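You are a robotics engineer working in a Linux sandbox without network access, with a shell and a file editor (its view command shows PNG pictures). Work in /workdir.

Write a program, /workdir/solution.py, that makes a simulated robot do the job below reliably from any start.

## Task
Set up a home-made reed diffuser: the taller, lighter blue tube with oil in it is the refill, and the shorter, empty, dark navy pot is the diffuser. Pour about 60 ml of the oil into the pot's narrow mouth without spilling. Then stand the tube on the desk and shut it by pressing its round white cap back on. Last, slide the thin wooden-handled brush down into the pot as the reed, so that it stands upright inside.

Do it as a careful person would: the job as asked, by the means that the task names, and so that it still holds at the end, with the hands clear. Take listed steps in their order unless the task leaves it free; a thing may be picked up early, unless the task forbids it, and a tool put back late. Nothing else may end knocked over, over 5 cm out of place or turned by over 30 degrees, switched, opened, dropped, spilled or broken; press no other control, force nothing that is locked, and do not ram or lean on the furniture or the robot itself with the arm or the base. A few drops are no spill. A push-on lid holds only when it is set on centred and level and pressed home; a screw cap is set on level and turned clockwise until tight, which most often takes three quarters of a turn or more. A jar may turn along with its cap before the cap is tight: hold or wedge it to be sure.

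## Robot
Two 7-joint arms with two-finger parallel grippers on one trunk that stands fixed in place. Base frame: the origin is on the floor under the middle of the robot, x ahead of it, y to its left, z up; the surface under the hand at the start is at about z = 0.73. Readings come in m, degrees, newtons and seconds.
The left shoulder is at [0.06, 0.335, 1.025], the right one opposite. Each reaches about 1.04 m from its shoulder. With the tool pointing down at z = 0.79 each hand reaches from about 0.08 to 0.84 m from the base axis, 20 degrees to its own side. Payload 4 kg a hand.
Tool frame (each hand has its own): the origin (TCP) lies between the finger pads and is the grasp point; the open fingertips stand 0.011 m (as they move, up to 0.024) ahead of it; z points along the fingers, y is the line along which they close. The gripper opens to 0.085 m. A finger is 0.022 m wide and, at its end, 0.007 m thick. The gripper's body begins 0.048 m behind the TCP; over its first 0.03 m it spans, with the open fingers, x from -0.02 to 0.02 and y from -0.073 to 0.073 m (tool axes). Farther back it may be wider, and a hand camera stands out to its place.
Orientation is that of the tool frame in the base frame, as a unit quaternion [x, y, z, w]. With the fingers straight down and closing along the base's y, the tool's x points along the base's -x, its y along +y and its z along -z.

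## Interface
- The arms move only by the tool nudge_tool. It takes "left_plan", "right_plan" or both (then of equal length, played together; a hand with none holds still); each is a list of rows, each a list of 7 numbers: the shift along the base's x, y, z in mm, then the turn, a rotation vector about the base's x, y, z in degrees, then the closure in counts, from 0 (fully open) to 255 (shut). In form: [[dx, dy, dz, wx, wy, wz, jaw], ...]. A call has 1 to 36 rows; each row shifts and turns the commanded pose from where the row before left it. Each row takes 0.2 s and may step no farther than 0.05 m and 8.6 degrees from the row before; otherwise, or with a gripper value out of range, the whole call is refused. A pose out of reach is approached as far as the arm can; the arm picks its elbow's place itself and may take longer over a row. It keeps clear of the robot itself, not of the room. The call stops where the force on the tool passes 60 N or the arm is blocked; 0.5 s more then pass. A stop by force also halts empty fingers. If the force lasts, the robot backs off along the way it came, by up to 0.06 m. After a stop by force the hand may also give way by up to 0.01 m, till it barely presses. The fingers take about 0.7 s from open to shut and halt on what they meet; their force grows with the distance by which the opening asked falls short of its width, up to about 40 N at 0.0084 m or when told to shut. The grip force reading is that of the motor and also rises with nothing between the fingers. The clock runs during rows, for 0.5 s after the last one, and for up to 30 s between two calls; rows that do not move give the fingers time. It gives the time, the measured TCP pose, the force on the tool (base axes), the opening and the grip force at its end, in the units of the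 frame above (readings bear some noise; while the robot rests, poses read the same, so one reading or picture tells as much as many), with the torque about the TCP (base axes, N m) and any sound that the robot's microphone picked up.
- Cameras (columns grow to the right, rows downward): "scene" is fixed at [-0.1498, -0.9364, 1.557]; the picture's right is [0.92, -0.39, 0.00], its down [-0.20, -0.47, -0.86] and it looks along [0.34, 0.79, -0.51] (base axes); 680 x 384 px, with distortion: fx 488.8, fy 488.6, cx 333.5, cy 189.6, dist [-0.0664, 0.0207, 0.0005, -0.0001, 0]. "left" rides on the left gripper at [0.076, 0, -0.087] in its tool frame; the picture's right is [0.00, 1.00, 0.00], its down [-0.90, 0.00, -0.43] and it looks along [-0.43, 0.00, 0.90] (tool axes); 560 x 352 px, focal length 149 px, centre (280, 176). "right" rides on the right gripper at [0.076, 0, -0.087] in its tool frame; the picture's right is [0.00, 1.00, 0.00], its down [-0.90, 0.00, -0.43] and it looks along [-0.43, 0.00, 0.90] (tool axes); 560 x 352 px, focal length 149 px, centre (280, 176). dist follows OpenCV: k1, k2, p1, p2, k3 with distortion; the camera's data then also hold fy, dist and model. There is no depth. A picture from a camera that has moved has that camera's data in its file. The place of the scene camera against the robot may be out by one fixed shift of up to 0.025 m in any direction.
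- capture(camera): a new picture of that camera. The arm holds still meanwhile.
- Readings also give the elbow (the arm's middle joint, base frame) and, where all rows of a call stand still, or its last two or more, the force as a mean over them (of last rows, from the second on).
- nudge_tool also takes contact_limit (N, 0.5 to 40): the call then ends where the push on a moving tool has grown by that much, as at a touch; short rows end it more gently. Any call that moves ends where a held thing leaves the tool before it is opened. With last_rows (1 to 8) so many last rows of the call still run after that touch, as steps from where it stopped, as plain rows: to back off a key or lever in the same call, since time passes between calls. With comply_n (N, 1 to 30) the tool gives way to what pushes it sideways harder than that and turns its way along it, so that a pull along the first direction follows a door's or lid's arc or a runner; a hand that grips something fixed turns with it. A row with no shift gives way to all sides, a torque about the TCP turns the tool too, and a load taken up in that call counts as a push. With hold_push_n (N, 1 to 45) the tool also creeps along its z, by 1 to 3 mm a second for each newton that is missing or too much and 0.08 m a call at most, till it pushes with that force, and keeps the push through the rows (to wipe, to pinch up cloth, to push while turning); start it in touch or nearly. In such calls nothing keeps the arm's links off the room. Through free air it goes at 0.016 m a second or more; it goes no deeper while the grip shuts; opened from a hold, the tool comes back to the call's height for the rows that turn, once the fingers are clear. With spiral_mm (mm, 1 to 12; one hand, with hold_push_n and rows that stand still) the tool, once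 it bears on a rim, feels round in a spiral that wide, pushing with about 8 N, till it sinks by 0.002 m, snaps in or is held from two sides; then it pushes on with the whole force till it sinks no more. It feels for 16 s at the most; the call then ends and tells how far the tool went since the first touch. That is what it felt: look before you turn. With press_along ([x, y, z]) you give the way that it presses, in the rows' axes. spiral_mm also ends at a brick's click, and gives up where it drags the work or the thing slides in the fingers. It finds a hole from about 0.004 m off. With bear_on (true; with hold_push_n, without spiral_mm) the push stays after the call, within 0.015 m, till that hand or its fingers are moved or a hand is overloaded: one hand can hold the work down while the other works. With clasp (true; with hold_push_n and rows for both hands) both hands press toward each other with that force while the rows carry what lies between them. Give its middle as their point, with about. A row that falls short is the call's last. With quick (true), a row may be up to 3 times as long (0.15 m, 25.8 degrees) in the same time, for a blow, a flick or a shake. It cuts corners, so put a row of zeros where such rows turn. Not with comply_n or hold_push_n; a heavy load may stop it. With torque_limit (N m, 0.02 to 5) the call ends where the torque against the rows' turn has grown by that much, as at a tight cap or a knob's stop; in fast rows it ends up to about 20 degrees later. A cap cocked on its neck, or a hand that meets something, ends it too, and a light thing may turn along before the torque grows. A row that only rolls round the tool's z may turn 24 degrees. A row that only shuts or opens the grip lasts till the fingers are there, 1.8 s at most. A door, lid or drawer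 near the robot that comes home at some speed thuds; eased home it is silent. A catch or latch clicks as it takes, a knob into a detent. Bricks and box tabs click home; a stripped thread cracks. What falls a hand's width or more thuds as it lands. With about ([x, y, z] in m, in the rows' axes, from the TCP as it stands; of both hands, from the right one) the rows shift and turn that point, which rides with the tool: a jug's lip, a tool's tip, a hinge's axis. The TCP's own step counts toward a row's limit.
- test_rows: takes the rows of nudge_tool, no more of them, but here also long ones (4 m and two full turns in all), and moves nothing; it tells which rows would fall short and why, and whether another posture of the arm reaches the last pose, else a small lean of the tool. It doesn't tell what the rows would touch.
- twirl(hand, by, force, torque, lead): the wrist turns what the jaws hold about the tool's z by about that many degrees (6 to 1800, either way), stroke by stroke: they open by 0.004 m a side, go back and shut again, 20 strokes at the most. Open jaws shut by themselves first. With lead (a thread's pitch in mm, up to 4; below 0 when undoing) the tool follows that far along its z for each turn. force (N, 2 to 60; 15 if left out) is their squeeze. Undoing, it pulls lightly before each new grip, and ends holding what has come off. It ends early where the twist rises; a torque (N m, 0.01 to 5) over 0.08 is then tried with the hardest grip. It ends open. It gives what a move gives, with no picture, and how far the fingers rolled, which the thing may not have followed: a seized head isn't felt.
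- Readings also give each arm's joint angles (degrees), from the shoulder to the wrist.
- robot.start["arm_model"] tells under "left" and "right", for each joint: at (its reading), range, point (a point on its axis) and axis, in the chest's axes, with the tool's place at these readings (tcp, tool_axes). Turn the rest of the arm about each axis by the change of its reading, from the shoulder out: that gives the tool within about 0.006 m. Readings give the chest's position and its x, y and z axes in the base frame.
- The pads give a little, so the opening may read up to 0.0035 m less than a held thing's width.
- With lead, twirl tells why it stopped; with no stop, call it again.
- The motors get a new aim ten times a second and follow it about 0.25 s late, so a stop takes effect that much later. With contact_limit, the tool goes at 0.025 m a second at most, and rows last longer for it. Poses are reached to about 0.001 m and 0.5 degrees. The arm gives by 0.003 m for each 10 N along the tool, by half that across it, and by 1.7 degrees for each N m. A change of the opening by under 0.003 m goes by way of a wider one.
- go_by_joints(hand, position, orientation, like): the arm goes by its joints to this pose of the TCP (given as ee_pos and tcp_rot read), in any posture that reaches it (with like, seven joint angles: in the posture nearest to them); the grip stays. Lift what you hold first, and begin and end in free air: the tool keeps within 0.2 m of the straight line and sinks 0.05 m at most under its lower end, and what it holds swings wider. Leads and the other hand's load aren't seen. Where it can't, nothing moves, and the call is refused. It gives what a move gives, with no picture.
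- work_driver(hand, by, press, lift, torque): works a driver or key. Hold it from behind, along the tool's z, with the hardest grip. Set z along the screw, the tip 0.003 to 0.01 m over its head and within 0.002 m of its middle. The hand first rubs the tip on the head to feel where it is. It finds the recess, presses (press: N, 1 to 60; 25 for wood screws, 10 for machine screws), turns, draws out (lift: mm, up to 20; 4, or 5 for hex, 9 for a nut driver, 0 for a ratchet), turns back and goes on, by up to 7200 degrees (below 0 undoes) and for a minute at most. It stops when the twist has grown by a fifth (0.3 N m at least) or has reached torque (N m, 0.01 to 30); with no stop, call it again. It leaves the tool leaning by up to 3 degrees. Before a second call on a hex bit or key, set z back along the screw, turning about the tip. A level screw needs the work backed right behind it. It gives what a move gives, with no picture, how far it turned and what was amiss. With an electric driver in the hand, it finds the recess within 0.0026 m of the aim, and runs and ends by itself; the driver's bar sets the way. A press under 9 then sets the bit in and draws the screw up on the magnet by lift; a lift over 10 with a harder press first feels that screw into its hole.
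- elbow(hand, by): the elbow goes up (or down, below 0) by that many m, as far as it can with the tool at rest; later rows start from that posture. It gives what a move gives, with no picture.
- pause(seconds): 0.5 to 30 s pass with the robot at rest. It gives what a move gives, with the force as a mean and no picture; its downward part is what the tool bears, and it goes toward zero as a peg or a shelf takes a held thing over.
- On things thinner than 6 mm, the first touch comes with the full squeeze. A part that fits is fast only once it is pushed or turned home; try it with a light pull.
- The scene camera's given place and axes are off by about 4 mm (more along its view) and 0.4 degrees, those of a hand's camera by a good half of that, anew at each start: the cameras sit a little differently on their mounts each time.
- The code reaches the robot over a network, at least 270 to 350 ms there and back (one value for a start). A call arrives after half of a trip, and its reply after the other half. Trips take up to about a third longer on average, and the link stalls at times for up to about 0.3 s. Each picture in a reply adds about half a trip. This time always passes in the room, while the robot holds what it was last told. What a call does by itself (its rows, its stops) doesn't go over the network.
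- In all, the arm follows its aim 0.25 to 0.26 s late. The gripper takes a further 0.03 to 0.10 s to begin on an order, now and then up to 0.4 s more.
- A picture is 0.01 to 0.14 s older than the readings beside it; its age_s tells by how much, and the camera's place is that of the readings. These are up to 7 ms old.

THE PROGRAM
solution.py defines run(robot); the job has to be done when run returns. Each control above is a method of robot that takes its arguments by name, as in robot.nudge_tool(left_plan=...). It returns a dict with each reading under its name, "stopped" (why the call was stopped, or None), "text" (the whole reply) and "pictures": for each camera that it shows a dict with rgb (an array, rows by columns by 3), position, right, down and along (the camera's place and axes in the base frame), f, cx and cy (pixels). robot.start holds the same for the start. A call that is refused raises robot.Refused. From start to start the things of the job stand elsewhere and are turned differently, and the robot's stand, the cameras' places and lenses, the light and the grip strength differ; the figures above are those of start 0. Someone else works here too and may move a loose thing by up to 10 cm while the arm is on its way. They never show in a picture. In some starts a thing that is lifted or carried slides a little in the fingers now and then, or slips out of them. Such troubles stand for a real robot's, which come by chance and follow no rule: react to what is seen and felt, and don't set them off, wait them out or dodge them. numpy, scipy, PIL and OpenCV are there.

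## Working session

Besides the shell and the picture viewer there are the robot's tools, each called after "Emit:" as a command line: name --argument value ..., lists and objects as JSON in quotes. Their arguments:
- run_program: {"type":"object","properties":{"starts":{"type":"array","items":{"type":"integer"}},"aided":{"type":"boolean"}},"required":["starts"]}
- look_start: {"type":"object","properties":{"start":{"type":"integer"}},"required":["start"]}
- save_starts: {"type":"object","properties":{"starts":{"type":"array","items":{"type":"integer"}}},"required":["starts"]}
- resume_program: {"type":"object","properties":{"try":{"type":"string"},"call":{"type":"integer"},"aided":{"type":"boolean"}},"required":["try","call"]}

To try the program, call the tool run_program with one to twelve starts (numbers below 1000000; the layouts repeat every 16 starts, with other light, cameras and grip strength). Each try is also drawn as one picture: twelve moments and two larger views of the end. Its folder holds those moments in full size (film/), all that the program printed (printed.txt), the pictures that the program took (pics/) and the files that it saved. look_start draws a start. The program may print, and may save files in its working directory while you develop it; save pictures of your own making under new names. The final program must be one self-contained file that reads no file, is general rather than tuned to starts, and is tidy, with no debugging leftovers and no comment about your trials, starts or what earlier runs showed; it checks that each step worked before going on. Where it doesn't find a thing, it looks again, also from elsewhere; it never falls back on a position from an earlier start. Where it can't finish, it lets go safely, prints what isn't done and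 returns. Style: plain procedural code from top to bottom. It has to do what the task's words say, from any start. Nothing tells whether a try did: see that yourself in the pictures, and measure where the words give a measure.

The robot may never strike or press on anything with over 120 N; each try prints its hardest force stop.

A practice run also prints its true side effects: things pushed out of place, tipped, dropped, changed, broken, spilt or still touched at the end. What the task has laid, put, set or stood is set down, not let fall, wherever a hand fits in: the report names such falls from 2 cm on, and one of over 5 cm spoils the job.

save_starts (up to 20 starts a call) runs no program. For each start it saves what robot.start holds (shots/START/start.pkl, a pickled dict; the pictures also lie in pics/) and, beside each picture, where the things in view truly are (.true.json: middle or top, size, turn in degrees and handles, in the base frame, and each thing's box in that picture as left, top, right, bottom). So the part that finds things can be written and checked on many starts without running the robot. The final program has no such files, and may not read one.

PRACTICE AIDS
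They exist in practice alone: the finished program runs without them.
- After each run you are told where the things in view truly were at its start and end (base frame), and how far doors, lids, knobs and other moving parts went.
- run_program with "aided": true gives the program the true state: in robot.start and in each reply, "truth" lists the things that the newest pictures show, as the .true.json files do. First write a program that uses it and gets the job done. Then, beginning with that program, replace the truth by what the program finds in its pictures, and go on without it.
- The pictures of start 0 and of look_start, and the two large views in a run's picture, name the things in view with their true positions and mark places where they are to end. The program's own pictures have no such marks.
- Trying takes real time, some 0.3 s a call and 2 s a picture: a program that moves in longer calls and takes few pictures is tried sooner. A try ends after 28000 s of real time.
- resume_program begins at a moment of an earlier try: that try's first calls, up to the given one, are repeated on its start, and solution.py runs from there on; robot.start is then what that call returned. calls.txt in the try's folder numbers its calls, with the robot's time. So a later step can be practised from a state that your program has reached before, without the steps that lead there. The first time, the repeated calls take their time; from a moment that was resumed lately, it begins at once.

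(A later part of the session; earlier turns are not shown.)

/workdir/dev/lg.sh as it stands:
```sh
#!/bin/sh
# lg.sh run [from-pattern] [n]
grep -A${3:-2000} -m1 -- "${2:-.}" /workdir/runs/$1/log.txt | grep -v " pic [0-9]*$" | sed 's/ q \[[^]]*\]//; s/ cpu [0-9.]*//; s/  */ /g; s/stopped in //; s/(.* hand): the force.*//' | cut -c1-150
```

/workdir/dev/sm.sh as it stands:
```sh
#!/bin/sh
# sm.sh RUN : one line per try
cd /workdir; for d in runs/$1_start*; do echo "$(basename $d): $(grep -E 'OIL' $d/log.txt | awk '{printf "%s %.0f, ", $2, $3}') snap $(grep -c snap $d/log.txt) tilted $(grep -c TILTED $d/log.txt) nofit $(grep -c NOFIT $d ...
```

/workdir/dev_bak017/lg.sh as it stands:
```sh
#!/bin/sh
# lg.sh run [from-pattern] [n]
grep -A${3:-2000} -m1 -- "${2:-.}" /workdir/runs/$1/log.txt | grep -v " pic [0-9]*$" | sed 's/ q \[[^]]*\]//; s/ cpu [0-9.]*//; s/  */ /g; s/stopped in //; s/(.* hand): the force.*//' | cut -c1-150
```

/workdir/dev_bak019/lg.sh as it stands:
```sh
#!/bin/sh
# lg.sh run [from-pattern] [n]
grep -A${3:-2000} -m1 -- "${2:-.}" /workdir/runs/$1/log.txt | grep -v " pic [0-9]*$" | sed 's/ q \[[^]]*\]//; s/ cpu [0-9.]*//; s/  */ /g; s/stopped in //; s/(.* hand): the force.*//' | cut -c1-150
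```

Emit:
run_program --starts '[22,24,25,26,27,28,29,30,31,19]' --aided true

```text
start 22: the program ran to its end; ended at 430 s after 170 calls; force stops 0; side effects: none; picture: runs/022_start22/film.png
truly, at the start (base frame, m): ball tube middle [0.376, -0.015, 0.797], turned 63.0 degrees; brush pot middle [0.279, 0.028, 0.785], turned 151.0 degrees; dusting brush middle [0.4, -0.222, 0.734], turned -180.0 degrees; brush pot top [0.279, 0.028, 0.736], turned 151.0 degrees; ball tube cap middle [0.35, -0.15, 0.741], turned 180.0 degrees; table tennis ball middle [0.585, -0.18, 0.754], turned 179.0 degrees; table tennis ball middle [0.57, -0.115, 0.754], turned -15.0 degrees; table tennis ball middle [0.598, -0.07, 0.754], turned -112.0 degrees; cracked ball middle [0.646, -0.197, 0.751], turned -83.0 degrees; ball tray middle [0.61, -0.13, 0.746], turned 180.0 degrees; usb stick middle [0.586, -0.325, 0.734], turned -110.0 degrees; table tennis ball middle [0.64, -0.125, 0.754], turned 82.0 degrees
truly, at the end (base frame, m): ball tube middle [0.39, 0.02, 0.797], turned 64.0 degrees; brush pot middle [0.279, 0.028, 0.785], turned 151.0 degrees; dusting brush middle [0.262, 0.019, 0.834], turned 124.0 degrees; brush pot top [0.279, 0.028, 0.736], turned 151.0 degrees; mug middle [0.57, 0.3, 0.777], turned -140.0 degrees; table tennis ball middle [0.585, -0.18, 0.754], turned 179.0 degrees; usb stick middle [0.586, -0.325, 0.734], turned -110.0 degrees; cracked ball middle [0.646, -0.197, 0.751], turned -83.0 degrees; ball tube cap middle [0.39, 0.02, 0.868], turned 180.0 degrees; sponge middle [0.545, 0.13, 0.746]; table tennis ball middle [0.57, -0.115, 0.754], turned -15.0 degrees; table tennis ball middle [0.64, -0.125, 0.754],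 turned 82.0 degrees; ball tray middle [0.61, -0.13, 0.746], turned 180.0 degrees; table tennis ball middle [0.598, -0.07, 0.754], turned -112.0 degrees; table tennis ball middle [0.65, -0.065, 0.754], turned 151.0 degrees
While standing the brush in the pot, the brush droops in the fingers.

start 24: the program ran to its end; ended at 335 s after 138 calls; force stops 0; side effects: none; picture: runs/022_start24/film.png
truly, at the start (base frame, m): ball tube middle [0.457, -0.074, 0.797], turned 124.0 degrees; brush pot middle [0.409, 0.01, 0.785], turned 139.0 degrees; dusting brush middle [0.4, -0.222, 0.734], turned -180.0 degrees; ball tube cap middle [0.35, -0.15, 0.741], turned 180.0 degrees; table tennis ball middle [0.585, -0.18, 0.754], turned 179.0 degrees; table tennis ball middle [0.57, -0.115, 0.754], turned -15.0 degrees; sponge middle [0.545, 0.13, 0.746]; usb stick middle [0.586, -0.325, 0.734], turned -110.0 degrees
truly, at the end (base frame, m): ball tube middle [0.489, -0.057, 0.797], turned 124.0 degrees; brush pot middle [0.409, 0.01, 0.785], turned 139.0 degrees; dusting brush middle [0.39, 0.013, 0.833], turned 78.0 degrees; brush pot top [0.409, 0.01, 0.736], turned 139.0 degrees; mug middle [0.57, 0.3, 0.777], turned -140.0 degrees; ball tube cap middle [0.489, -0.057, 0.868], turned -180.0 degrees; table tennis ball middle [0.585, -0.18, 0.754], turned 179.0 degrees; usb stick middle [0.586, -0.325, 0.734], turned -110.0 degrees; cracked ball middle [0.646, -0.197, 0.751], turned -83.0 degrees; table tennis ball middle [0.57, -0.115, 0.754], turned -15.0 degrees; sponge middle [0.545, 0.13, 0.746]; table tennis ball middle [0.64, -0.125, 0.754], turned 82.0 degrees; ball tray middle [0.61, -0.13, 0.746], turned 180.0 degrees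; table tennis ball middle [0.598, -0.07, 0.754], turned -112.0 degrees; plastic tub middle [0.817, 0.012, 0.956], turned 180.0 degrees; table tennis ball middle [0.65, -0.065, 0.754], turned 151.0 degrees

start 25: the program ran to its end; ended at 327 s after 138 calls; force stops 0; side effects: none; picture: runs/022_start25/film.png
truly, at the start (base frame, m): ball tube middle [0.456, -0.059, 0.797], turned -24.0 degrees; brush pot middle [0.567, -0.033, 0.785], turned -17.0 degrees; dusting brush middle [0.45, -0.272, 0.734], turned -180.0 degrees; brush pot top [0.567, -0.033, 0.736], turned -17.0 degrees; ball tube cap middle [0.4, -0.2, 0.741], turned 180.0 degrees; table tennis ball middle [0.62, -0.165, 0.754], turned -15.0 degrees; table tennis ball middle [0.635, -0.23, 0.754], turned 179.0 degrees
truly, at the end (base frame, m): ball tube middle [0.451, -0.04, 0.797], turned -23.0 degrees; brush pot middle [0.567, -0.033, 0.785], turned -17.0 degrees; dusting brush middle [0.566, -0.053, 0.833], turned -180.0 degrees; brush pot top [0.567, -0.033, 0.736], turned -17.0 degrees; mug middle [0.62, 0.25, 0.777], turned -140.0 degrees; ball tube cap middle [0.451, -0.04, 0.868], turned -180.0 degrees; table tennis ball middle [0.635, -0.23, 0.754], turned 179.0 degrees; table tennis ball middle [0.62, -0.165, 0.754], turned -15.0 degrees; cracked ball middle [0.696, -0.247, 0.751], turned -83.0 degrees; usb stick middle [0.636, -0.375, 0.734], turned -110.0 degrees; table tennis ball middle [0.69, -0.175, 0.754], turned 82.0 degrees; ball tray middle [0.66, -0.18, 0.746], turned -180.0 degrees; table tennis ball middle [0.648, -0.12, 0.754], turned -112.0 degrees; sponge middle [0.595, 0.08, 0.746]; table tennis ball middle [0.7, -0.115, 0.754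], turned 151.0 degrees; plastic tub middle [0.867, -0.038, 0.956], turned -180.0 degrees
truly, parts that move: top pedestal drawer slides from 0 (shut) to 455 (open) mm: 0 at the start, 0 to 0 on the way, 0 at the end

start 26: the program ran to its end; ended at 363 s after 142 calls; force stops 0; side effects: none; picture: runs/022_start26/film.png
truly, at the start (base frame, m): ball tube middle [0.398, -0.071, 0.797], turned 34.0 degrees; brush pot middle [0.34, 0.163, 0.785], turned 102.0 degrees; dusting brush middle [0.4, -0.222, 0.734], turned -180.0 degrees; brush pot top [0.34, 0.163, 0.736], turned 102.0 degrees; ball tube cap middle [0.35, -0.15, 0.741], turned 180.0 degrees; sponge middle [0.545, 0.13, 0.746]; table tennis ball middle [0.57, -0.115, 0.754], turned -15.0 degrees; table tennis ball middle [0.585, -0.18, 0.754], turned 179.0 degrees; mug middle [0.57, 0.3, 0.777], turned -140.0 degrees; table tennis ball middle [0.598, -0.07, 0.754], turned -112.0 degrees; ball tray middle [0.61, -0.13, 0.746], turned 180.0 degrees; plastic tub middle [0.817, 0.012, 0.956], turned 180.0 degrees; table tennis ball middle [0.64, -0.125, 0.754], turned 82.0 degrees; cracked ball middle [0.646, -0.197, 0.751], turned -83.0 degrees; usb stick middle [0.586, -0.325, 0.734], turned -110.0 degrees; table tennis ball middle [0.65, -0.065, 0.754], turned 151.0 degrees
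truly, at the end (base frame, m): ball tube middle [0.396, -0.032, 0.797], turned 34.0 degrees; brush pot middle [0.34, 0.163, 0.785], turned 102.0 degrees; dusting brush middle [0.329, 0.147, 0.833], turned 157.0 degrees; brush pot top [0.34, 0.163, 0.736], turned 102.0 degrees; mug middle [0.57, 0.3, 0.777], turned -140.0 degrees; table tennis ball middle [0.585, -0.18, 0.754], turned 179.0 degrees; usb stick middle [0.586, -0.325, 0.734], turned -110.0 degrees; cracked ball middle [0.646, -0.197, 0.751], turned -83.0 degrees; ball tube cap middle [0.396, -0.032, 0.868], turned 180.0 degrees; sponge middle [0.545, 0.13, 0.746]; table tennis ball middle [0.57, -0.115, 0.754], turned -15.0 degrees; table tennis ball middle [0.64, -0.125, 0.754], turned 82.0 degrees; ball tray middle [0.61, -0.13, 0.746], turned 180.0 degrees; table tennis ball middle [0.598, -0.07, 0.754], turned -112.0 degrees; plastic tub middle [0.817, 0.012, 0.956], turned 180.0 degrees; table tennis ball middle [0.65, -0.065, 0.754], turned 151.0 degrees

start 27: the program ran to its end; ended at 342 s after 142 calls; force stops 0; side effects: none; picture: runs/022_start27/film.png
truly, at the start (base frame, m): ball tube middle [0.505, -0.055, 0.797], turned -123.0 degrees; brush pot middle [0.396, -0.064, 0.785], turned 132.0 degrees; dusting brush middle [0.45, -0.272, 0.734], turned -180.0 degrees; ball tube cap middle [0.4, -0.2, 0.741], turned 180.0 degrees; sponge middle [0.595, 0.08, 0.746]
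truly, at the end (base frame, m): ball tube middle [0.509, -0.052, 0.797], turned -127.0 degrees; brush pot middle [0.396, -0.064, 0.785], turned 132.0 degrees; dusting brush middle [0.4, -0.083, 0.833], turned -167.0 degrees; brush pot top [0.396, -0.064, 0.736], turned 132.0 degrees; ball tube cap middle [0.509, -0.052, 0.868], turned -179.0 degrees; mug middle [0.62, 0.25, 0.777], turned -140.0 degrees; table tennis ball middle [0.635, -0.23, 0.754], turned 179.0 degrees; table tennis ball middle [0.62, -0.165, 0.754], turned -15.0 degrees; cracked ball middle [0.696, -0.247, 0.751], turned -83.0 degrees; usb stick middle [0.636, -0.375, 0.734], turned -110.0 degrees; table tennis ball middle [0.69, -0.175, 0.754], turned 82.0 degrees; ball tray middle [0.66, -0.18, 0.746], turned 180.0 degrees; table tennis ball middle [0.648, -0.12, 0.754], turned -112.0 degrees; sponge middle [0.595, 0.08, 0.746]; table tennis ball middle [0.7, -0.115, 0.754], turned 151.0 degrees

start 28: the program ran to its end; ended at 355 s after 149 calls; force stops 0; side effects: none; picture: runs/022_start28/film.png
truly, at the start (base frame, m): ball tube middle [0.495, -0.145, 0.797], turned -85.0 degrees; brush pot middle [0.364, -0.116, 0.785], turned -39.0 degrees; dusting brush middle [0.4, -0.272, 0.734], turned -180.0 degrees; brush pot top [0.364, -0.116, 0.736], turned -39.0 degrees; usb stick middle [0.586, -0.375, 0.734], turned -110.0 degrees; plastic tub middle [0.817, -0.038, 0.956], turned -180.0 degrees; sponge middle [0.545, 0.08, 0.746]; table tennis ball middle [0.585, -0.23, 0.754], turned 179.0 degrees; ball tube cap middle [0.35, -0.2, 0.741], turned 180.0 degrees; table tennis ball middle [0.598, -0.12, 0.754], turned -112.0 degrees
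truly, at the end (base frame, m): ball tube middle [0.495, -0.151, 0.797], turned -84.0 degrees; brush pot middle [0.364, -0.116, 0.785], turned -39.0 degrees; dusting brush middle [0.361, -0.101, 0.828], turned -174.0 degrees; brush pot top [0.364, -0.116, 0.736], turned -39.0 degrees; ball tube cap middle [0.495, -0.151, 0.868], turned 179.0 degrees; mug middle [0.57, 0.25, 0.777], turned -140.0 degrees; table tennis ball middle [0.585, -0.23, 0.754], turned 179.0 degrees; cracked ball middle [0.646, -0.247, 0.751], turned -83.0 degrees; table tennis ball middle [0.57, -0.165, 0.754], turned -15.0 degrees; usb stick middle [0.586, -0.375, 0.734], turned -110.0 degrees; table tennis ball middle [0.64, -0.175, 0.754], turned 82.0 degrees; ball tray middle [0.61, -0.18, 0.746], turned -180.0 degrees; table tennis ball middle [0.598, -0.12, 0.754], turned -112.0 degrees; table tennis ball middle [0.65, -0.115, 0.754], turned 151.0 degrees; sponge middle [0.545, 0.08, 0.746]
The brush has slipped out of the fingers over the pot.

start 29: the program ran to its end; ended at 368 s after 146 calls; force stops 0; side effects: none; picture: runs/022_start29/film.png
truly, at the start (base frame, m): ball tube middle [0.394, 0.042, 0.797], turned -61.0 degrees; brush pot middle [0.41, 0.336, 0.785], turned -92.0 degrees; dusting brush middle [0.4, -0.172, 0.734], turned -180.0 degrees; brush pot top [0.41, 0.336, 0.736], turned -92.0 degrees; table tennis ball middle [0.57, -0.065, 0.754], turned -15.0 degrees; ball tube cap middle [0.35, -0.1, 0.741], turned 180.0 degrees; table tennis ball middle [0.585, -0.13, 0.754], turned 179.0 degrees; table tennis ball middle [0.598, -0.02, 0.754], turned -112.0 degrees; table tennis ball middle [0.64, -0.075, 0.754], turned 82.0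 degrees; ball tray middle [0.61, -0.08, 0.746], turned 180.0 degrees; table tennis ball middle [0.65, -0.015, 0.754], turned 151.0 degrees; cracked ball middle [0.646, -0.147, 0.751], turned -83.0 degrees; plastic tub middle [0.817, 0.062, 0.956], turned 180.0 degrees; sponge middle [0.545, 0.18, 0.746]; mug middle [0.57, 0.35, 0.777], turned -140.0 degrees; usb stick middle [0.586, -0.275, 0.734], turned -110.0 degrees
truly, at the end (base frame, m): ball tube middle [0.392, 0.061, 0.797], turned -61.0 degrees; brush pot middle [0.41, 0.336, 0.785], turned -92.0 degrees; dusting brush middle [0.402, 0.318, 0.834], turned 147.0 degrees; brush pot top [0.41, 0.336, 0.736], turned -92.0 degrees; mug middle [0.57, 0.35, 0.777], turned -140.0 degrees; ball tube cap middle [0.392, 0.061, 0.869], turned 180.0 degrees; usb stick middle [0.586, -0.275, 0.734], turned -110.0 degrees; sponge middle [0.545, 0.18, 0.746]; table tennis ball middle [0.585, -0.13, 0.754], turned 179.0 degrees; cracked ball middle [0.646, -0.147, 0.751], turned -83.0 degrees; plastic tub middle [0.817, 0.062, 0.956], turned 180.0 degrees; table tennis ball middle [0.57, -0.065, 0.754], turned -15.0 degrees; table tennis ball middle [0.64, -0.075, 0.754], turned 82.0 degrees; ball tray middle [0.61, -0.08, 0.746], turned 180.0 degrees; gamepad plug middle [0.673, -0.511, 0.742], turned 13.0 degrees; wooden riser middle [0.817, 0.062, 0.809], turned 180.0 degrees

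start 30: the program crashed; ended at 820 s after 320 calls; force stops 0; side effects: none; picture: runs/022_start30/film.png
truly, at the start (base frame, m): ball tube middle [0.489, -0.12, 0.797], turned -121.0 degrees; brush pot middle [0.347, 0.058, 0.785], turned -38.0 degrees; dusting brush middle [0.4, -0.222, 0.734], turned -180.0 degrees; brush pot top [0.347, 0.058, 0.736], turned -38.0 degrees; sponge middle [0.545, 0.13, 0.746]; table tennis ball middle [0.585, -0.18, 0.754], turned 179.0 degrees; usb stick middle [0.586, -0.325, 0.734], turned -110.0 degrees; table tennis ball middle [0.57, -0.115, 0.754], turned -15.0 degrees; ball tube cap middle [0.35, -0.15, 0.741], turned 180.0 degrees; cracked ball middle [0.646, -0.197, 0.751], turned -83.0 degrees; table tennis ball middle [0.598, -0.07, 0.754], turned -112.0 degrees; mug middle [0.57, 0.3, 0.777], turned -140.0 degrees; plastic tub middle [0.817, 0.012, 0.956], turned 180.0 degrees; table tennis ball middle [0.64, -0.125, 0.754], turned 82.0 degrees; ball tray middle [0.61, -0.13, 0.746], turned 180.0 degrees; table tennis ball middle [0.65, -0.065, 0.754], turned 151.0 degrees
truly, at the end (base frame, m): ball tube middle [0.49, -0.156, 0.797], turned -116.0 degrees; brush pot middle [0.347, 0.058, 0.785], turned -38.0 degrees; dusting brush middle [0.396, -0.245, 0.738], turned -90.0 degrees; brush pot top [0.347, 0.058, 0.736], turned -38.0 degrees; ball tube cap middle [0.49, -0.156, 0.868], turned -174.0 degrees; table tennis ball middle [0.57, -0.115, 0.754], turned -15.0 degrees; table tennis ball middle [0.585, -0.18, 0.754], turned 179.0 degrees; sponge middle [0.545, 0.13, 0.746]; mug middle [0.57, 0.3, 0.777], turned -140.0 degrees; table tennis ball middle [0.598, -0.07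, 0.754], turned -112.0 degrees; plastic tub middle [0.817, 0.012, 0.956], turned 180.0 degrees; table tennis ball middle [0.64, -0.125, 0.754], turned 82.0 degrees; cracked ball middle [0.646, -0.197, 0.751], turned -83.0 degrees; ball tray middle [0.61, -0.13, 0.746], turned 180.0 degrees; table tennis ball middle [0.65, -0.065, 0.754], turned 151.0 degrees; usb stick middle [0.586, -0.325, 0.734], turned -110.0 degrees
While capping the tube, the cap has slipped in the fingers.
While getting clear, the cap did not get down to the desk.
While standing the brush in the pot, the brush droops in the fingers.
While standing the brush in the pot, the brush droops in the fingers.
While getting clear, a move was stopped in row 20 (right hand): the held thing left the tool; the commanded pose is now the measured one.
While getting clear, the brush did not get down to the desk.
While standing the brush in the pot, the brush could not be found.
While standing the brush in the pot, the brush could not be found.
While standing the brush in the pot, the brush could not be found.
Traceback (most recent call last):
  File "solution.py", line 1149, in attempt
    action(job)
    ~~~~~~^^^^^
  File "solution.py", line 1117, in stand_reed
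    survey(job, "brush", "pot")
    ~~~~~~^^^^^^^^^^^^^^^^^^^^^
  File "solution.py", line 482, in survey
    raise Trouble(f"the {' and the '.join(sorted(set(needed) - found))} could not be found")
<run_path>.Trouble: the brush could not be found

During handling of the above exception, another exception occurred:

Traceback (most recent call last):
  File "solution.py", line 1235, in run
    def run(robot): _run(_Robot(robot))
                    ~~~~^^^^^^^^^^^^^^^
  File "solution.py", line 1175, in run
    done = attempt(job, step, title)
  File "solution.py", line 1151, in attempt
    print(f"While {title}, {trouble}.")
    ~~~~~^^^^^^^^^^^^^^^^^^^^^^^^^^^^^^
  File "solution.py", line 1192, in print
    if _L['said'].count(a) >= 3 and 'sli' not in a[0] and 'left the tool' not in a[0]: raise SystemError('same trouble thrice')
                                                                                       ^^^^^^^^^^^^^^^^^^^^^^^^^^^^^^^^^^^^^^^^
SystemError: same trouble thrice

start 31: the program ran to its end; ended at 380 s after 152 calls; force stops 0; side effects: none; picture: runs/022_start31/film.png
truly, at the start (base frame, m): ball tube middle [0.489, -0.079, 0.797], turned -66.0 degrees; brush pot middle [0.45, 0.331, 0.785], turned -115.0 degrees; dusting brush middle [0.4, -0.222, 0.734], turned -180.0 degrees; brush pot top [0.45, 0.331, 0.736], turned -115.0 degrees; ball tube cap middle [0.35, -0.15, 0.741], turned 180.0 degrees; table tennis ball middle [0.585, -0.18, 0.754], turned 179.0 degrees; table tennis ball middle [0.57, -0.115, 0.754], turned -15.0 degrees; table tennis ball middle [0.598, -0.07, 0.754], turned -112.0 degrees; ball tray middle [0.61, -0.13, 0.746], turned 180.0 degrees; table tennis ball middle [0.64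, -0.125, 0.754], turned 82.0 degrees; cracked ball middle [0.646, -0.197, 0.751], turned -83.0 degrees; usb stick middle [0.586, -0.325, 0.734], turned -110.0 degrees; table tennis ball middle [0.65, -0.065, 0.754], turned 151.0 degrees
truly, at the end (base frame, m): ball tube middle [0.492, -0.039, 0.797], turned -67.0 degrees; brush pot middle [0.45, 0.331, 0.785], turned -115.0 degrees; dusting brush middle [0.446, 0.312, 0.833], turned 168.0 degrees; brush pot top [0.45, 0.331, 0.736], turned -115.0 degrees; mug middle [0.57, 0.3, 0.777], turned -140.0 degrees; ball tube cap middle [0.492, -0.039, 0.869], turned -180.0 degrees; table tennis ball middle [0.585, -0.18, 0.754], turned 179.0 degrees; usb stick middle [0.586, -0.325, 0.734], turned -110.0 degrees; cracked ball middle [0.646, -0.197, 0.751], turned -83.0 degrees; sponge middle [0.545, 0.13, 0.746]; table tennis ball middle [0.57, -0.115, 0.754], turned -15.0 degrees; table tennis ball middle [0.64, -0.125, 0.754], turned 82.0 degrees; ball tray middle [0.61, -0.13, 0.746], turned 180.0 degrees; table tennis ball middle [0.598, -0.07, 0.754], turned -112.0 degrees; plastic tub middle [0.817, 0.012, 0.956], turned 180.0 degrees; table tennis ball middle [0.65, -0.065, 0.754], turned 151.0 degrees

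start 19: the program crashed; ended at 536 s after 214 calls; force stops 0; side effects: none; picture: runs/022_start19/film.png
truly, at the start (base frame, m): ball tube middle [0.485, -0.064, 0.797], turned -47.0 degrees; brush pot middle [0.393, 0.196, 0.785], turned 116.0 degrees; dusting brush middle [0.4, -0.222, 0.734], turned -180.0 degrees; brush pot top [0.393, 0.196, 0.736], turned 116.0 degrees; ball tube cap middle [0.35, -0.15, 0.741], turned 180.0 degrees; table tennis ball middle [0.57, -0.115, 0.754], turned -15.0 degrees; table tennis ball middle [0.585, -0.18, 0.754], turned 179.0 degrees; table tennis ball middle [0.598, -0.07, 0.754], turned -112.0 degrees; table tennis ball middle [0.64, -0.125, 0.754], turned 82.0 degrees; ball tray middle [0.61, -0.13, 0.746], turned 180.0 degrees; cracked ball middle [0.646, -0.197, 0.751], turned -83.0 degrees
truly, at the end (base frame, m): ball tube middle [0.492, -0.043, 0.797], turned -51.0 degrees; brush pot middle [0.393, 0.196, 0.785], turned 116.0 degrees; dusting brush middle [0.4, -0.222, 0.734], turned -180.0 degrees; brush pot top [0.393, 0.196, 0.736], turned 116.0 degrees; ball tube cap middle [0.281, -0.15, 0.741], turned 2.0 degrees; table tennis ball middle [0.57, -0.115, 0.754], turned -15.0 degrees; table tennis ball middle [0.585, -0.18, 0.754], turned 179.0 degrees; table tennis ball middle [0.598, -0.07, 0.754], turned -112.0 degrees; ball tray middle [0.61, -0.13, 0.746], turned 180.0 degrees; usb stick middle [0.586, -0.325, 0.734], turned -110.0 degrees; table tennis ball middle [0.64, -0.125, 0.754], turned 82.0 degrees; cracked ball middle [0.646, -0.197, 0.751], turned -83.0 degrees; table tennis ball middle [0.65, -0.065, 0.754], turned 151.0 degrees; sponge middle [0.545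, 0.13, 0.746]; top pedestal drawer middle [0.493, 0.03, 0.503], slid to 0.0 (shut 0.0, open 0.455)
truly, parts that move: top pedestal drawer slides from 0 (shut) to 455 (open) mm: 0 at the start, 0 to 0 on the way, 0 at the end
While pouring the oil and standing the tube on the desk, the tube has slipped in the fingers.
While capping the tube, the cap has slipped in the fingers.
While getting clear, the cap did not get down to the desk.
While capping the tube, the cap is not where it was.
While capping the tube, the cap is not where it was.
While capping the tube, the cap is not where it was.
Traceback (most recent call last):
  File "solution.py", line 1149, in attempt
    action(job)
    ~~~~~~^^^^^
  File "solution.py", line 1000, in cap_tube
    turn_cap_over(job)
    ~~~~~~~~~~~~~^^^^^
  File "solution.py", line 940, in turn_cap_over
    place = reach_cap(job, way)
  File "solution.py", line 932, in reach_cap
    top = measure_top(look_again(job, "cap"), "cap", above(job.places["cap"], HEIGHT["cap"]))
                      ~~~~~~~~~~^^^^^^^^^^^^
  File "solution.py", line 490, in look_again
    raise Trouble(f"the {name} is not where it was")
<run_path>.Trouble: the cap is not where it was

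During handling of the above exception, another exception occurred:

Traceback (most recent call last):
  File "solution.py", line 1235, in run
    def run(robot): _run(_Robot(robot))
                    ~~~~^^^^^^^^^^^^^^^
  File "solution.py", line 1175, in run
    done = attempt(job, step, title)
  File "solution.py", line 1151, in attempt
    print(f"While {title}, {trouble}.")
    ~~~~~^^^^^^^^^^^^^^^^^^^^^^^^^^^^^^
  File "solution.py", line 1192, in print
    if _L['said'].count(a) >= 3 and 'sli' not in a[0] and 'left the tool' not in a[0]: raise SystemError('same trouble thrice')
                                                                                       ^^^^^^^^^^^^^^^^^^^^^^^^^^^^^^^^^^^^^^^^
SystemError: same trouble thrice
```

```bash
cd /workdir; dev/sm.sh 022;  grep "test_rows" runs/022_start*/log.txt | grep -v "every row" | cut -c1-160; for d in runs/02[12]_start* runs/019_start*; do grep -m1 -B1 "OIL tube" $d/log.txt | grep -o "sup [0-9.]*"; done | sort | head -4
```

```text
022_start19: tube 152, pot 55, tube 87, est 60,  snap 0 tilted 0 nofit 1 reed  ways 2.02 2.29 0.54 0.35 3.26 0.35 3.26 0.35 3.28 
022_start22: tube 152, pot 62, tube 92, est 60,  snap 1 tilted 0 nofit 0 reed 0.99 0.56 0.12 0.89  ways 1.53 0.63 2.55 2.57 
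022_start24: tube 152, pot 63, tube 94, est 60,  snap 1 tilted 0 nofit 0 reed 1.00 1.00 0.98 1.00  ways 4.24 0.54 3.95 
022_start25: tube 152, pot 57, tube 94, est 57,  snap 1 tilted 0 nofit 0 reed 0.99 1.00 1.00 1.00  ways 1.04 0.70 2.49 
022_start26: tube 152, pot 59, tube 95, est 59,  snap 1 tilted 0 nofit 0 reed 0.94 1.00 0.63 0.75  ways 1.09 0.56 3.30 
022_start27: tube 152, pot 61, tube 93, est 60,  snap 1 tilted 0 nofit 0 reed 0.97 1.00 1.00 0.95  ways 2.99 0.71 1.87 
022_start28: tube 152, pot 60, tube 96, est 60,  snap 1 tilted 0 nofit 0 reed 1.00 0.90 0.73 1.00  ways 4.11 5.53 11.10 
022_start29: tube 152, pot 58, tube 95, est 58,  snap 1 tilted 0 nofit 0 reed 0.63 0.80 0.94 0.36  ways 1.16 0.60 1.65 
022_start30: tube 152, pot 59, tube 93, est 58,  snap 1 tilted 0 nofit 5 reed  ways 2.06 1.05 1.91 14.76 1.91 21.23 2.90 
022_start31: tube 152, pot 60, tube 94, est 60,  snap 1 tilted 0 nofit 0 reed 0.75 0.81 0.47 0.91  ways 2.16 0.67 1.49 
sup 0.74
sup 0.82
sup 0.89
sup 0.90
```

```bash
cd /workdir; dev/lg.sh 022_start30 "top cap" 400 | grep -vE "go_by|test_rows|fit[0-9]|ferrule|search pot" | sed 's/nudge //; s/ F \[[^]]*\]//' | cut -c1-135 | head -150
```

```text
 top cap [ 347.6 -153.8 749.9] TRUE [0.35, -0.15, 0.741] tilt 0
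 c82 t217 r [ 347.7 -154.3 755.3 179.8 89.9] w75.2 
 c83 t219 r [ 347.9 -154.2 755.6 179.8 89.9] w55.6 
 c84 t221 r [ 346.4 -152.6 785.1 179.8 90. ] w55.6 
 NOFIT cap [0.2 0.3 5.7] pitch 89.9 slid 0.0 tilt 0.1 at [ 346.2 -152.2 779.4] TRUE [0.349, -0.153, 0.771] tilt 0
!!!! While capping the tube, the cap has slipped in the fingers.
 load cap [ 2.3 -3.7 23.1] pitch 90.3 slid 17.9 tilt -0.3 at [ 344.1 -156.2 762. ] TRUE [0.348, -0.153, 0.77] tilt 0
 c87 t224 r [ 347.3 -153.4 789.7 179.8 89.9] w55.6 
 c88 t225 r [ 350.1 -150.3 788.4 179.8 89.9] w55.6 
 c89 t226 r [ 349.1 -150.5 785. 179.8 89.9] w55.6 
 c90 t230 r [ 351.1 -150.1 758.6 179.8 90.1] w55.6 
!!!! While getting clear, the cap did not get down to the desk.
 c91 t232 r [ 351.1 -150.3 758.6 179.8 90.3] w75.3 
 c92 t234 r [ 350.3 -150.9 813.1 179.8 90.3] w75.3 
 c93 t238 r [ 351.3 -148.9 1101.6 179.8 90.3] w75.3 
 c94 t239 r [ 351.4 -148.9 1101.4 179.8 90.3] w85.5 
 search tube [ 490. -151.] [] 0.96 TRUE [0.491, -0.155, 0.797] tilt 0
 search cap [ 360.5 -151. ] [] 0.86 TRUE [0.353, -0.152, 0.741] tilt 0
 search brush [ 398.5 -217. ] [89.6] 0.86 TRUE [0.4, -0.222, 0.734] tilt 89
 WAY 1.91 (room 1.29) right [ 18. 5.7 -14.2 90.8 1.4 83.7 147.8] {'heading': -180, 'pitch': 90}
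 WAY 2.52 (room 1.29) left [ 74.9 41. 47.8 44.2 -30. 103.5 137.1] {'heading': -180, 'pitch': 90}
 c106 t278 r [ 360.6 -151.1 1100.1 180. 90. ] w75.2 
 c107 t281 r [ 360.9 -149.2 924.5 -180. 89.9] w75.2 
 search cap [ 352. -156.5] [] 0.98 TRUE [0.353, -0.152, 0.741] tilt 0
 c109 t288 r [ 351.7 -157.8 810.6 180. 90. ] w75.2 
 search cap [ 352. -160.] [] 0.74 TRUE [0.353, -0.152, 0.741] tilt 0
 top cap [ 350.9 -155.6 749.7] TRUE [0.353, -0.152, 0.741] tilt 0
 c111 t292 r [ 349.9 -154.4 753.9 180. 90. ] w75.2 
 c112 t294 r [ 350. -154.3 754.2 180. 90. ] w55.5 
 c113 t296 r [ 351. -155.3 784.2 179.9 90. ] w55.5 
 load cap [-2.3 -3.8 6.8] pitch 89.4 slid 3.7 tilt 0.6 at [ 353.2 -159.1 777.4] TRUE [0.354, -0.155, 0.771] tilt 0
 c115 t299 r [ 350.8 -155.7 925.2 180. 90. ] w55.5 
 c116 t302 r [ 565.8 -150.6 924.6 180. 90. ] w55.5 
 load cap [-1.9 -3.7 5.1] pitch 89.8 slid 2.7 tilt 0.2 at [ 567.7 -154.3 919.5] TRUE [0.569, -0.151, 0.912] tilt 0
 top tube [ 489.1 -158.5 862.1] TRUE [0.491, -0.155, 0.797] tilt 0
 c118 t306 r [ 485.6 -154. 903.9 180. 90. ] w55.5 
 load cap [-1.7 -4. 5.8] pitch 89.5 slid 3.1 tilt 0.5 at [ 487.3 -158. 898.1] TRUE [0.489, -0.154, 0.891] tilt 0
 c120 t308 r [ 488. -155.4 897.2 -180. 89.9] w55.5 
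 c121 t309 r [ 488.9 -153.9 896.4 180. 90. ] w55.5 
 c122 t310 r [ 487.2 -153.7 894.1 180. 90. ] w55.5 
 c123 t314 r [ 488.3 -154.1 882. 180. 90. ] w55.5 STOP row 17 
 c124 t316 r [ 488.3 -154.1 882. 180. 90. ] w75.3 
 c125 t318 r [ 488.7 -158. 916.5 179.9 90. ] w75.3 
 c126 t320 r [ 488.5 -157.9 916. 179.9 89.9] w0.1 
 c127 t324 r [ 488.1 -159.3 904.1 179.9 89.9] w0.1 STOP row 14 
 c128 t327 r [ 489.5 -158.9 902.8 180. 90.5] w0.1 snap 
 c129 t329 r [ 487.4 -159.4 908.7 180. 90.2] w0.1 
 c130 t331 r [ 490.2 -158.7 926.1 180. 90.2] w0.1 
 c131 t333 r [ 489.2 -158. 1098.6 180. 90.2] w0.1 
 c132 t336 r [ 489.2 -158.1 1098.2 180. 90.1] w85.0 
 search brush [ 397.5 -216.5] [90.] 0.89 TRUE [0.4, -0.222, 0.734] tilt 89
 WAY 14.76 (room 12.54) right [ 3.5 7.1 -18.3 89.6 -2.5 81.8 68.7] {'heading': -15.0, 'grip': [85]}
 WAY 18.48 (room 12.36) left [ 59.2 56.1 30.1 6.1 -24.7 122.6 -144. ] {'heading': 30.0, 'grip': [85]}
 c144 t370 r [ 397.9 -183. 1100.1 89.9 84.9] w39.1 
 c145 t373 r [ 398.4 -181.3 925.4 89.9 85. ] w39.1 
 search brush [ 398. -216.5] [89.6] 0.95 TRUE [0.4, -0.222, 0.734] tilt 89
 c147 t380 r [ 396.2 -185.2 809.9 89.9 85. ] w39.1 
 search brush [ 399. -216.5] [89.2] 0.90 TRUE [0.4, -0.222, 0.734] tilt 89
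 c149 t383 r [ 400.6 -178.2 768.7 89.4 85.2] w39.1 
 c150 t387 r [ 399.4 -178.1 753.4 89.4 85.2] w39.1 STOP row 15 
 c151 t389 r [ 399.6 -177.2 755.3 89.4 85.2] w39.1 
 c152 t391 r [ 399.7 -177.3 755.3 89.4 85.2] w17.8 
 c153 t392 r [ 399.2 -178.2 786. 89.4 85.1] w17.8 
 load brush [-42.8 -0.4 16.8] pitch 85.2 slid 2.0 tilt -0.1 at [ 398.5 -219.4 765.6] TRUE [0.399, -0.223, 0.764] tilt 89
 c155 t395 r [ 399. -182.6 924.4 89.4 85.1] w17.8 
 c156 t401 r [274.1 80.8 923.9 -15.2 89.9] w17.8 
 load brush [-40.8 -0.4 17. ] pitch 85.2 slid 0.0 tilt 4.7 at [234.9 91.9 906.9] TRUE [0.229, 0.093, 0.898] tilt 87
 top pot [351.1 58.6 837. ] TRUE [0.347, 0.058, 0.785] tilt 0
 c158 t408 r [ 331.5 64.1 1050.1 -15. -4.8] w17.8 
 load brush [-42.3 -0.4 16.8] pitch 85.2 slid 1.5 tilt -90.0 at [ 351.2 59.2 1009.4] TRUE [0.36, 0.056, 1.005] tilt 8
 c160 t412 r [331.4 62.9 996. -15. -4.7] w17.8 
 load brush [-42.8 -0.4 16.8] pitch 85.2 slid 2.0 tilt -89.9 at [351. 58.1 954.7] TRUE [0.36, 0.055, 0.951] tilt 8
!!!! While standing the brush in the pot, the brush droops in the fingers.
 load brush [-42.3 -0.4 16.8] pitch 85.2 slid 1.5 tilt -89.9 at [351. 58.1 955.2] TRUE [0.36, 0.055, 0.951] tilt 8
 c163 t415 r [ 331.4 63.8 1050.5 -15.1 -4.6] w17.8 
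 c164 t423 r [ 399.7 -177. 1050.2 89.6 85.2] w17.8 
 c165 t431 r [ 398.7 -177.2 908.7 89.8 85.1] w17.8 
 c166 t438 r [ 400.8 -176. 768.3 89.9 85.3] w17.8 
 c167 t441 r [ 400.7 -175.9 755.4 89.3 84.8] w17.8 STOP row 11 
 load brush [-42.3 -0.4 16.8] pitch 85.2 slid 1.5 tilt -0.4 at [ 399.8 -216.5 734.8] TRUE [0.4, -0.221, 0.734] tilt 90
 c169 t444 r [ 401.2 -175. 755.4 89.3 84.8] w38.6 
 c170 t446 r [ 400.3 -182.5 810.6 89.3 84.7] w38.6 
 c171 t450 r [ 401.3 -179.5 1100.2 89.4 85.1] w38.6 
 c172 t451 r [ 401.4 -179.6 1100. 89.4 85.1] w85.2 
 search brush [ 399. -214.5] [88.9] 0.86 TRUE [0.401, -0.221, 0.734] tilt 89
 WAY 1.91 (room 1.19) right [ 6. 5.5 -9.8 90.9 0.9 83.7 -107. ] {'grip': [90.0, -0.025, 180.0]}
 WAY 2.04 (room 1.33) right [13.3 5.2 -1.6 91.1 0.1 83.7 74. ] {'grip': [90.0, -0.025, 0.0]}
 c184 t483 r [ 398.3 -239.7 1099.9 -91.1 90.1] w38.7 
 c185 t486 r [ 399.4 -239.5 925.5 -91.1 90.1] w38.7 
 search brush [ 404.5 -226. ] [89.2] 0.95 TRUE [0.401, -0.221, 0.734] tilt 89
 c187 t493 r [ 402.5 -250.4 811.1 -91.1 90.1] w38.7 
 search brush [ 404.5 -225. ] [90.4] 0.90 TRUE [0.401, -0.221, 0.734] tilt 89
 c189 t497 r [ 405. -251.6 767.3 -89.7 90.1] w38.7 
 c190 t500 r [ 405.5 -249.3 752.7 -89.7 90.1] w38.7 STOP row 14 
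 c191 t502 r [ 404.6 -251.4 754.7 -89.7 90.1] w38.7 
 c192 t504 r [ 404.3 -251.4 754.5 -89.7 89.8] w11.8 
 NOFIT brush [-26.5 -0.2 19.4] pitch 89.8 slid 0.0 tilt 0.0 at [ 404.5 -225. 735. ] TRUE [0.404, -0.221, 0.734] tilt 90
 c194 t510 r [ 403.8 -250.4 1049.8 -89.7 90.2] w11.8 
 c195 t512 r [ 397.5 -243.7 1049.7 -89.7 90.2] w11.8 
 c196 t519 r [ 397.9 -242.3 907.4 -89.7 90.2] w11.8 
 c197 t527 r [ 397.8 -244. 767.2 -89.7 90.2] w11.8 
 c198 t530 r [ 397.1 -243.1 754.3 -89.7 90.2] w11.8 STOP row 11 
 NOFIT brush [-26.5 -0.2 19.4] pitch 89.8 slid 0.0 tilt 0.3 at [ 397.2 -216.6 734.9] TRUE [0.397, -0.212, 0.734] tilt 89
 c200 t532 r [ 397.1 -243.2 754.3 -89.7 90.2] w39.0 
 c201 t535 r [ 397.2 -242.4 809.2 -89.7 90.1] w39.0 
 c202 t538 r [ 396.2 -244.2 1100.3 -89.7 90.2] w39.0 
 c203 t540 r [ 396.3 -244.2 1100. -89.7 90.2] w85.2 
 search brush [ 395.5 -206.5] [90.4] 0.88 TRUE [0.397, -0.212, 0.734] tilt 89
 WAY 21.23 (room 19.06) right [ 9.1 7. -13.6 89.5 -3. 81.8 68.1] {'heading': -15.0, 'grip': [85]}
 WAY 23.96 (room 22.66) right [ 32. 19.3 -13.6 77.1 18.6 98.3 45.3] {'heading': 105.0, 'grip': [110]}
 c215 t568 r [ 395.5 -173.4 1099.4 90.2 85. ] w39.3 
 c216 t571 r [ 393.9 -172.1 926.4 90.3 85.1] w39.3 
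 search brush [ 394.5 -207. ] [90.8] 0.94 TRUE [0.397, -0.212, 0.734] tilt 89
 c218 t578 r [ 395.2 -174.7 808.3 90.9 84.9] w39.3 
 search brush [ 394. -206.5] [90.8] 0.88 TRUE [0.397, -0.212, 0.734] tilt 89
 c220 t582 r [ 394.1 -168.4 768.6 90.9 84.9] w39.3 
 c221 t586 r [ 393.2 -168.7 753.4 90.9 84.9] w39.3 STOP row 14 
 c222 t587 r [ 393.7 -167.7 755.8 90.9 84.9] w39.3 
 c223 t589 r [ 393.7 -167.8 755.7 90.9 84.9] w18.1 
 c224 t591 r [ 393.6 -168. 785.8 90.9 84.9] w18.1 
 load brush [-42.9 -0.4 17. ] pitch 84.9 slid 2.5 tilt 0.0 at [ 393.9 -209.2 765.1] TRUE [0.395, -0.213, 0.764] tilt 89
 c226 t593 r [ 393.9 -171.8 923.2 90.9 84.8] w18.1 
 c227 t599 r [273.5 79.6 926.2 -15.1 90.1] w18.1 
 load brush [-40.4 -0.4 17.2] pitch 84.9 slid 0.0 tilt 5.2 at [234.6 90.5 909.1] TRUE [0.228, 0.091, 0.909] tilt 95
 top pot [350.9 58.8 837.1] TRUE [0.347, 0.058, 0.785] tilt 0
 c229 t606 r [ 330.3 63.9 1050.5 -14.8 -4.9] w16.7 
 load brush [-40.9 -0.4 17.1] pitch 84.9 slid 0.5 tilt -89.8 at [ 350.3 59.2 1011.2] TRUE [0.352, 0.058, 1.006] tilt 1
 c231 t610 r [332.3 64.4 995.4 -14.8 -4.9] w16.1 
 load brush [-40.4 -0.4 17.2] pitch 84.9 slid 0.0 tilt -89.8 at [352.3 59.7 956.6] TRUE [0.354, 0.058, 0.951] tilt 1
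!!!! While standing the brush in the pot, the brush droops in the fingers.
 load brush [-40.4 -0.4 17.2] pitch 84.9 slid 0.0 tilt -89.8 at [352.3 59.7 956.6] TRUE [0.354, 0.059, 0.952] tilt 1
 c234 t613 r [ 329.6 64. 1050.7 -14.8 -4.9] w16.1 
 c235 t620 r [ 373.8 -99.8 1050. 59.4 57.9] w0.2 thud STOP row 20 (right hand): the held thing left the tool; the commanded
!!!! While getting clear, a move was row 20 (right hand): the held thing left the tool; the commanded pose is now the measured one.
 c236 t621 r [ 373.8 -99.5 1050.3 59.3 57.8] w38.6 
 c237 t623 r [ 359.7 -126.4 1099.6 59.6 59.7] w38.6 
 c238 t625 r [ 359.6 -126.2 1100. 59.6 59.7] w85.0 
 search brush [ 403. -156.5] [27.8] 0.82 TRUE [0.404, -0.161, 0.734] tilt 89
 WAY 2.90 (room 1.60) right [ 95.5 30.5 109.3 95.1 -28.7 95.1 -138.5] {'grip': [90.0, -0.05, 180.0]}
 WAY 3.85 (room 2.85) right [ 88.8 33.9 106.1 91.4 -32.7 97.7 -136.8] {'grip': [90.0, -0.025, 180.0]}
 c250 t657 r [ 359. -179.5 1100.2 -152.2 90.1] w39.1 
 c251 t660 r [ 359.5 -179.7 924.9 -152.2 90.1] w39.1 
 search brush [ 403. -165.5] [28.5] 0.87 TRUE [0.404, -0.161, 0.734] tilt 89
 c253 t666 r [ 359.6 -189.7 810.9 -151.8 90.1] w39.1 
 search brush [ 403. -165.5] [28.1] 0.80 TRUE [0.404, -0.161, 0.734] tilt 89
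 c255 t670 r [ 358.2 -189.8 767.5 -151.8 90.1] w39.1 
 c256 t674 r [ 359.1 -188.4 752.6 -151.8 90.1] w39.1 STOP row 14 
 c257 t675 r [ 359.2 -188.6 755. -151.8 90.1] w39.1 
 c258 t677 r [ 359. -188.9 754.9 -151.8 90.1] w12.3 
 NOFIT brush [-49.8 -0.1 19.9] pitch 90.1 slid 0.0 tilt 0.0 at [ 403. -165.5 735. ] TRUE [0.406, -0.163, 0.734] tilt 90
```

```bash
cd /workdir && grep -E "fit[0-9]+ pic" runs/022_start30/log.txt | tail -12 | cut -c1-70; grep -A2 -E "c160 |c231 |c224 " runs/022_start30/log.txt | grep pic; dev/lg.sh 022_start30 "c258 " 400 | grep -vE "go_by|test_rows|fit[0-9]|ferrule|search pot" | sed 's/nudge //; s/ F \[[^]]*\]//' | cut -c1-135 | head -22; echo; dev/lg.sh 022_start19 "top cap" 100 | grep -vE "go_by|test_rows|ferrule|search (pot|tube|brush)" | sed 's/nudge //; s/ F \[[^]]*\]//' | cut -c1-135 | head -50; grep -B1 "search cap" runs/022_start19/log.txt | tail -5
```

```text
     fit58 pic34 [  2.1   4.  -17.3  -0.4] sup 0.63 cpu 0.1
     fit59 pic40 [ 1.1 -4.4 -2.3  0. ] sup 0.97 cpu 0.1
     fit60 pic40 [ 0. -0. -0.  0.] sup 0.90 cpu 0.0
     fit61 pic41 [-1.4  2.5 -2.3  0.6] sup 0.88 cpu 0.2
     fit62 pic42 [ 0.3 -0.1  1.7 -0.4] sup 0.89 cpu 0.1
     fit63 pic42 [ 0.9  7.5 -2.9  0. ] sup 0.82 cpu 0.1
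     fit64 pic42 [-0. -0. -0.  0.] sup 1.00 cpu 0.0
     fit65 pic43 [ 0.3  0.3 -0.7  0.3] sup 0.88 cpu 0.1
     fit66 pic51 [ 4.6 -1.2 -3.   0. ] sup 0.61 cpu 0.1
     fit67 pic51 [-0.  0. -0.  0.] sup 1.00 cpu 0.0
     fit68 pic71 [ 4.8 -1.  -2.9  0. ] sup 0.60 cpu 0.1
     fit69 pic71 [-0.  0. -0.  0.] sup 1.00 cpu 0.0
  pic 53
  pic 70
  pic 73
 c258 t677 r [ 359. -188.9 754.9 -151.8 90.1] w12.3 
 NOFIT brush [-49.8 -0.1 19.9] pitch 90.1 slid 0.0 tilt 0.0 at [ 403. -165.5 735. ] TRUE [0.406, -0.163, 0.734] tilt 90
 c260 t684 r [ 359.3 -188.9 1050.1 -151.8 90.1] w6.0 
 c261 t687 r [ 395. -266. 1050.4 -89.8 89.8] w6.0 
 c262 t695 r [ 399.4 -266.6 907.4 -90. 89.8] w6.0 
 c263 t700 r [ 396.1 -266. 838.1 -89.8 89.8] w6.0 STOP row 17 
 NOFIT brush [-49.8 -0.1 19.9] pitch 90.1 slid 0.0 tilt -0.3 at [ 396.1 -216.3 817.9] TRUE [0.396, -0.219, 0.791] tilt 122
!!!! While getting clear, the brush did not get down to the desk.
 c265 t702 r [ 396. -266.1 838.2 -89.8 89.8] w38.8 thud 
 c266 t704 r [ 395.9 -267.3 891.1 -89.8 89.8] w38.8 
 c267 t707 r [ 394. -263.5 1099.8 -89.9 90.2] w38.8 
 c268 t709 r [ 394. -263.2 1100.6 -89.9 90.2] w85.1 
 search brush [ 399.5 -242. ] [90.] 0.41 TRUE [0.396, -0.245, 0.738] tilt 89
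 search brush [ 399.5 -242. ] [90.] 0.41 TRUE [0.396, -0.245, 0.738] tilt 89
 search brush [ 401. -243.] [90.8] 0.52 TRUE [0.396, -0.245, 0.738] tilt 89
!!!! While standing the brush in the pot, the brush could not be found.
 c285 t750 r [ 520.1 -160.1 1101.2 -30.3 90.3] w85.1 
 c286 t751 r [ 520.1 -160.1 1101.1 -30.3 90.3] w85.1 
 search brush [ 399.5 -240.5] [90.4] 0.43 TRUE [0.396, -0.245, 0.738] tilt 89
 search brush [ 399.5 -240.5] [90.4] 0.43 TRUE [0.396, -0.245, 0.738] tilt 89
 search brush [ 400.5 -242.5] [90.8] 0.49 TRUE [0.396, -0.245, 0.738] tilt 89
!!!! While standing the brush in the pot, the brush could not be found.

 top cap [ 348.9 -151.7 749.2] TRUE [0.35, -0.15, 0.741] tilt 0
 c109 t271 l [ 350.1 -150.7 754.6 0.1 89.8] w75.4 
 c110 t272 l [ 350.2 -150.7 755. 0.1 89.8] w55.5 
 c111 t274 l [ 349.2 -152.6 785.3 0.1 89.8] w55.5 
 fit65 pic42 [-0.9 -0.4 -1.7 1. ] sup 0.87
 load cap [-2.2 1.4 7.5] pitch 88.8 slid 1.9 tilt 1.0 at [ 347. -154. 777.8] TRUE [0.349, -0.153, 0.771] tilt 0
 c113 t277 l [ 350.5 -149.8 924.7 0.1 89.8] w55.5 
 c114 t280 l [417.1 -40.1 925.3 0.1 90.2] w55.5 
 fit66 pic43 [ 4.2 -0.6 -6. 9.8] sup 0.66
 load cap [ 1.8 2. 13.6] pitch 79.0 slid 8.5 tilt 11.2 at [418.9 -42.2 911.7] TRUE [0.417, -0.041, 0.911] tilt 17
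!!!! While capping the tube, the cap has slipped in the fingers.
 fit67 pic44 [-0.2 0.1 -0.8 0.7] sup 0.64
 load cap [ 1.5 2. 14.3] pitch 78.3 slid 9.1 tilt 11.9 at [418.6 -42.1 911. ] TRUE [0.417, -0.041, 0.911] tilt 17
 c117 t282 l [417.1 -41.9 932.9 0.1 90.2] w55.5 
 c118 t285 l [ 342.8 -150.3 930.4 -0.1 78. ] w55.5 
 c119 t291 l [ 347.1 -149.3 818.9 0. 78.1] w0.0 STOP row 23 (left hand): the held thing left the tool; the commanded pose is 
 fit68 pic45 [-14.1 -4.9 2.4 -3.5] sup 0.39
 NOFIT cap [ 1.5 2. 14.3] pitch 78.3 slid 9.1 tilt -0.2 at [ 351.5 -151.3 805.2] TRUE [0.281, -0.15, 0.741] tilt 180
!!!! While getting clear, the cap did not get down to the desk.
 c121 t294 l [ 347.2 -149.4 819. 0. 78.1] w74.9 
 c122 t296 l [ 335.2 -148. 873. 0. 78. ] w74.9 
 c123 t299 l [ 335.7 -150.5 1099.6 0. 78.1] w74.9 
 c124 t301 l [ 335.7 -150.5 1099.7 0. 78.1] w85.3 
 search cap [ 282.5 -151. ] [] 0.88 
 WAY 0.35 (room 0.01) left [ 60.2 31.5 -10.2 54.4 5.3 94.5 -113.4] {'heading': 45, 'pitch': 90}
 WAY 0.35 (room 0.01) left [ 58.7 31.7 -13.3 54.4 7. 94.6 -99.5] {'heading': 30, 'pitch': 90}
 c136 t331 l [ 282.7 -151.3 1099.9 45.2 89.9] w75.4 
 c137 t334 l [ 281.9 -150.6 924.3 45.2 89.9] w75.4 
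 search cap [ 281.5 -151. ] [] 0.92 TRUE [0.281, -0.15, 0.741] tilt 180
 c139 t341 l [ 282.2 -150.6 809.7 45.2 89.9] w75.4 
 search cap [ 283. -150.5] [] 0.98 TRUE [0.281, -0.15, 0.741] tilt 180
 fit69 pic51 [-2.8 0.1 -1.5 0. ] sup 0.95
 fit70 pic51 [0. 0. 0. 0.] sup 0.91
 top cap [ 281. -152.4 750.5] TRUE [0.281, -0.15, 0.741] tilt 180
 c141 t345 l [ 280.6 -152.9 756.5 45.2 89.9] w75.4 
 c142 t347 l [ 280.8 -152.1 810. 45.2 89.9] w75.4 
 c143 t351 l [ 279.4 -153.7 1100.2 45.2 89.9] w75.4 
 c144 t352 l [ 279.5 -153.5 1100.2 45.2 89.9] w85.2 
 WAY 3.26 (room 1.30) left [ 53.8 32.8 -24. 54.2 12.8 95.2 31.9] {'heading': -105, 'pitch': 90}
 WAY 4.28 (room 1.52) right [-68.2 -30.6 -64.2 98.6 -27.4 95.2 -55.2] {'heading': -60, 'pitch': 90}
 c148 t364 l [ 283.2 -150.8 1100.2 -105. 89.8] w75.3 
 c149 t367 l [ 282.4 -151. 923.5 -105. 89.9] w75.3 
 search cap [ 279. -149.] [] 0.82 TRUE [0.281, -0.15, 0.741] tilt 180
 c151 t373 l [ 280.2 -149.8 811.6 -105. 89.9] w75.3 
 search cap [ 279. -151.5] [] 0.38 TRUE [0.281, -0.15, 0.741] tilt 180
!!!! While capping the tube, the cap is not where it was.
 c153 t376 l [ 279.4 -148.9 866.6 -105. 89.8] w75.3 
 c154 t379 l [ 281.1 -149.7 1100.5 -105. 89.8] w75.3 
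 c155 t381 l [ 281.1 -149.7 1100. -105. 89.8] w85.4 
 search cap [ 283. -150.5] [] 0.89 
  pic 68
     search cap [ 278.5 -148. ] [] 0.80 TRUE [0.281, -0.15, 0.741] tilt 180
--
  pic 69
     search cap [ 278.5 -150.5] [] 0.37 TRUE [0.281, -0.15, 0.741] tilt 180
```

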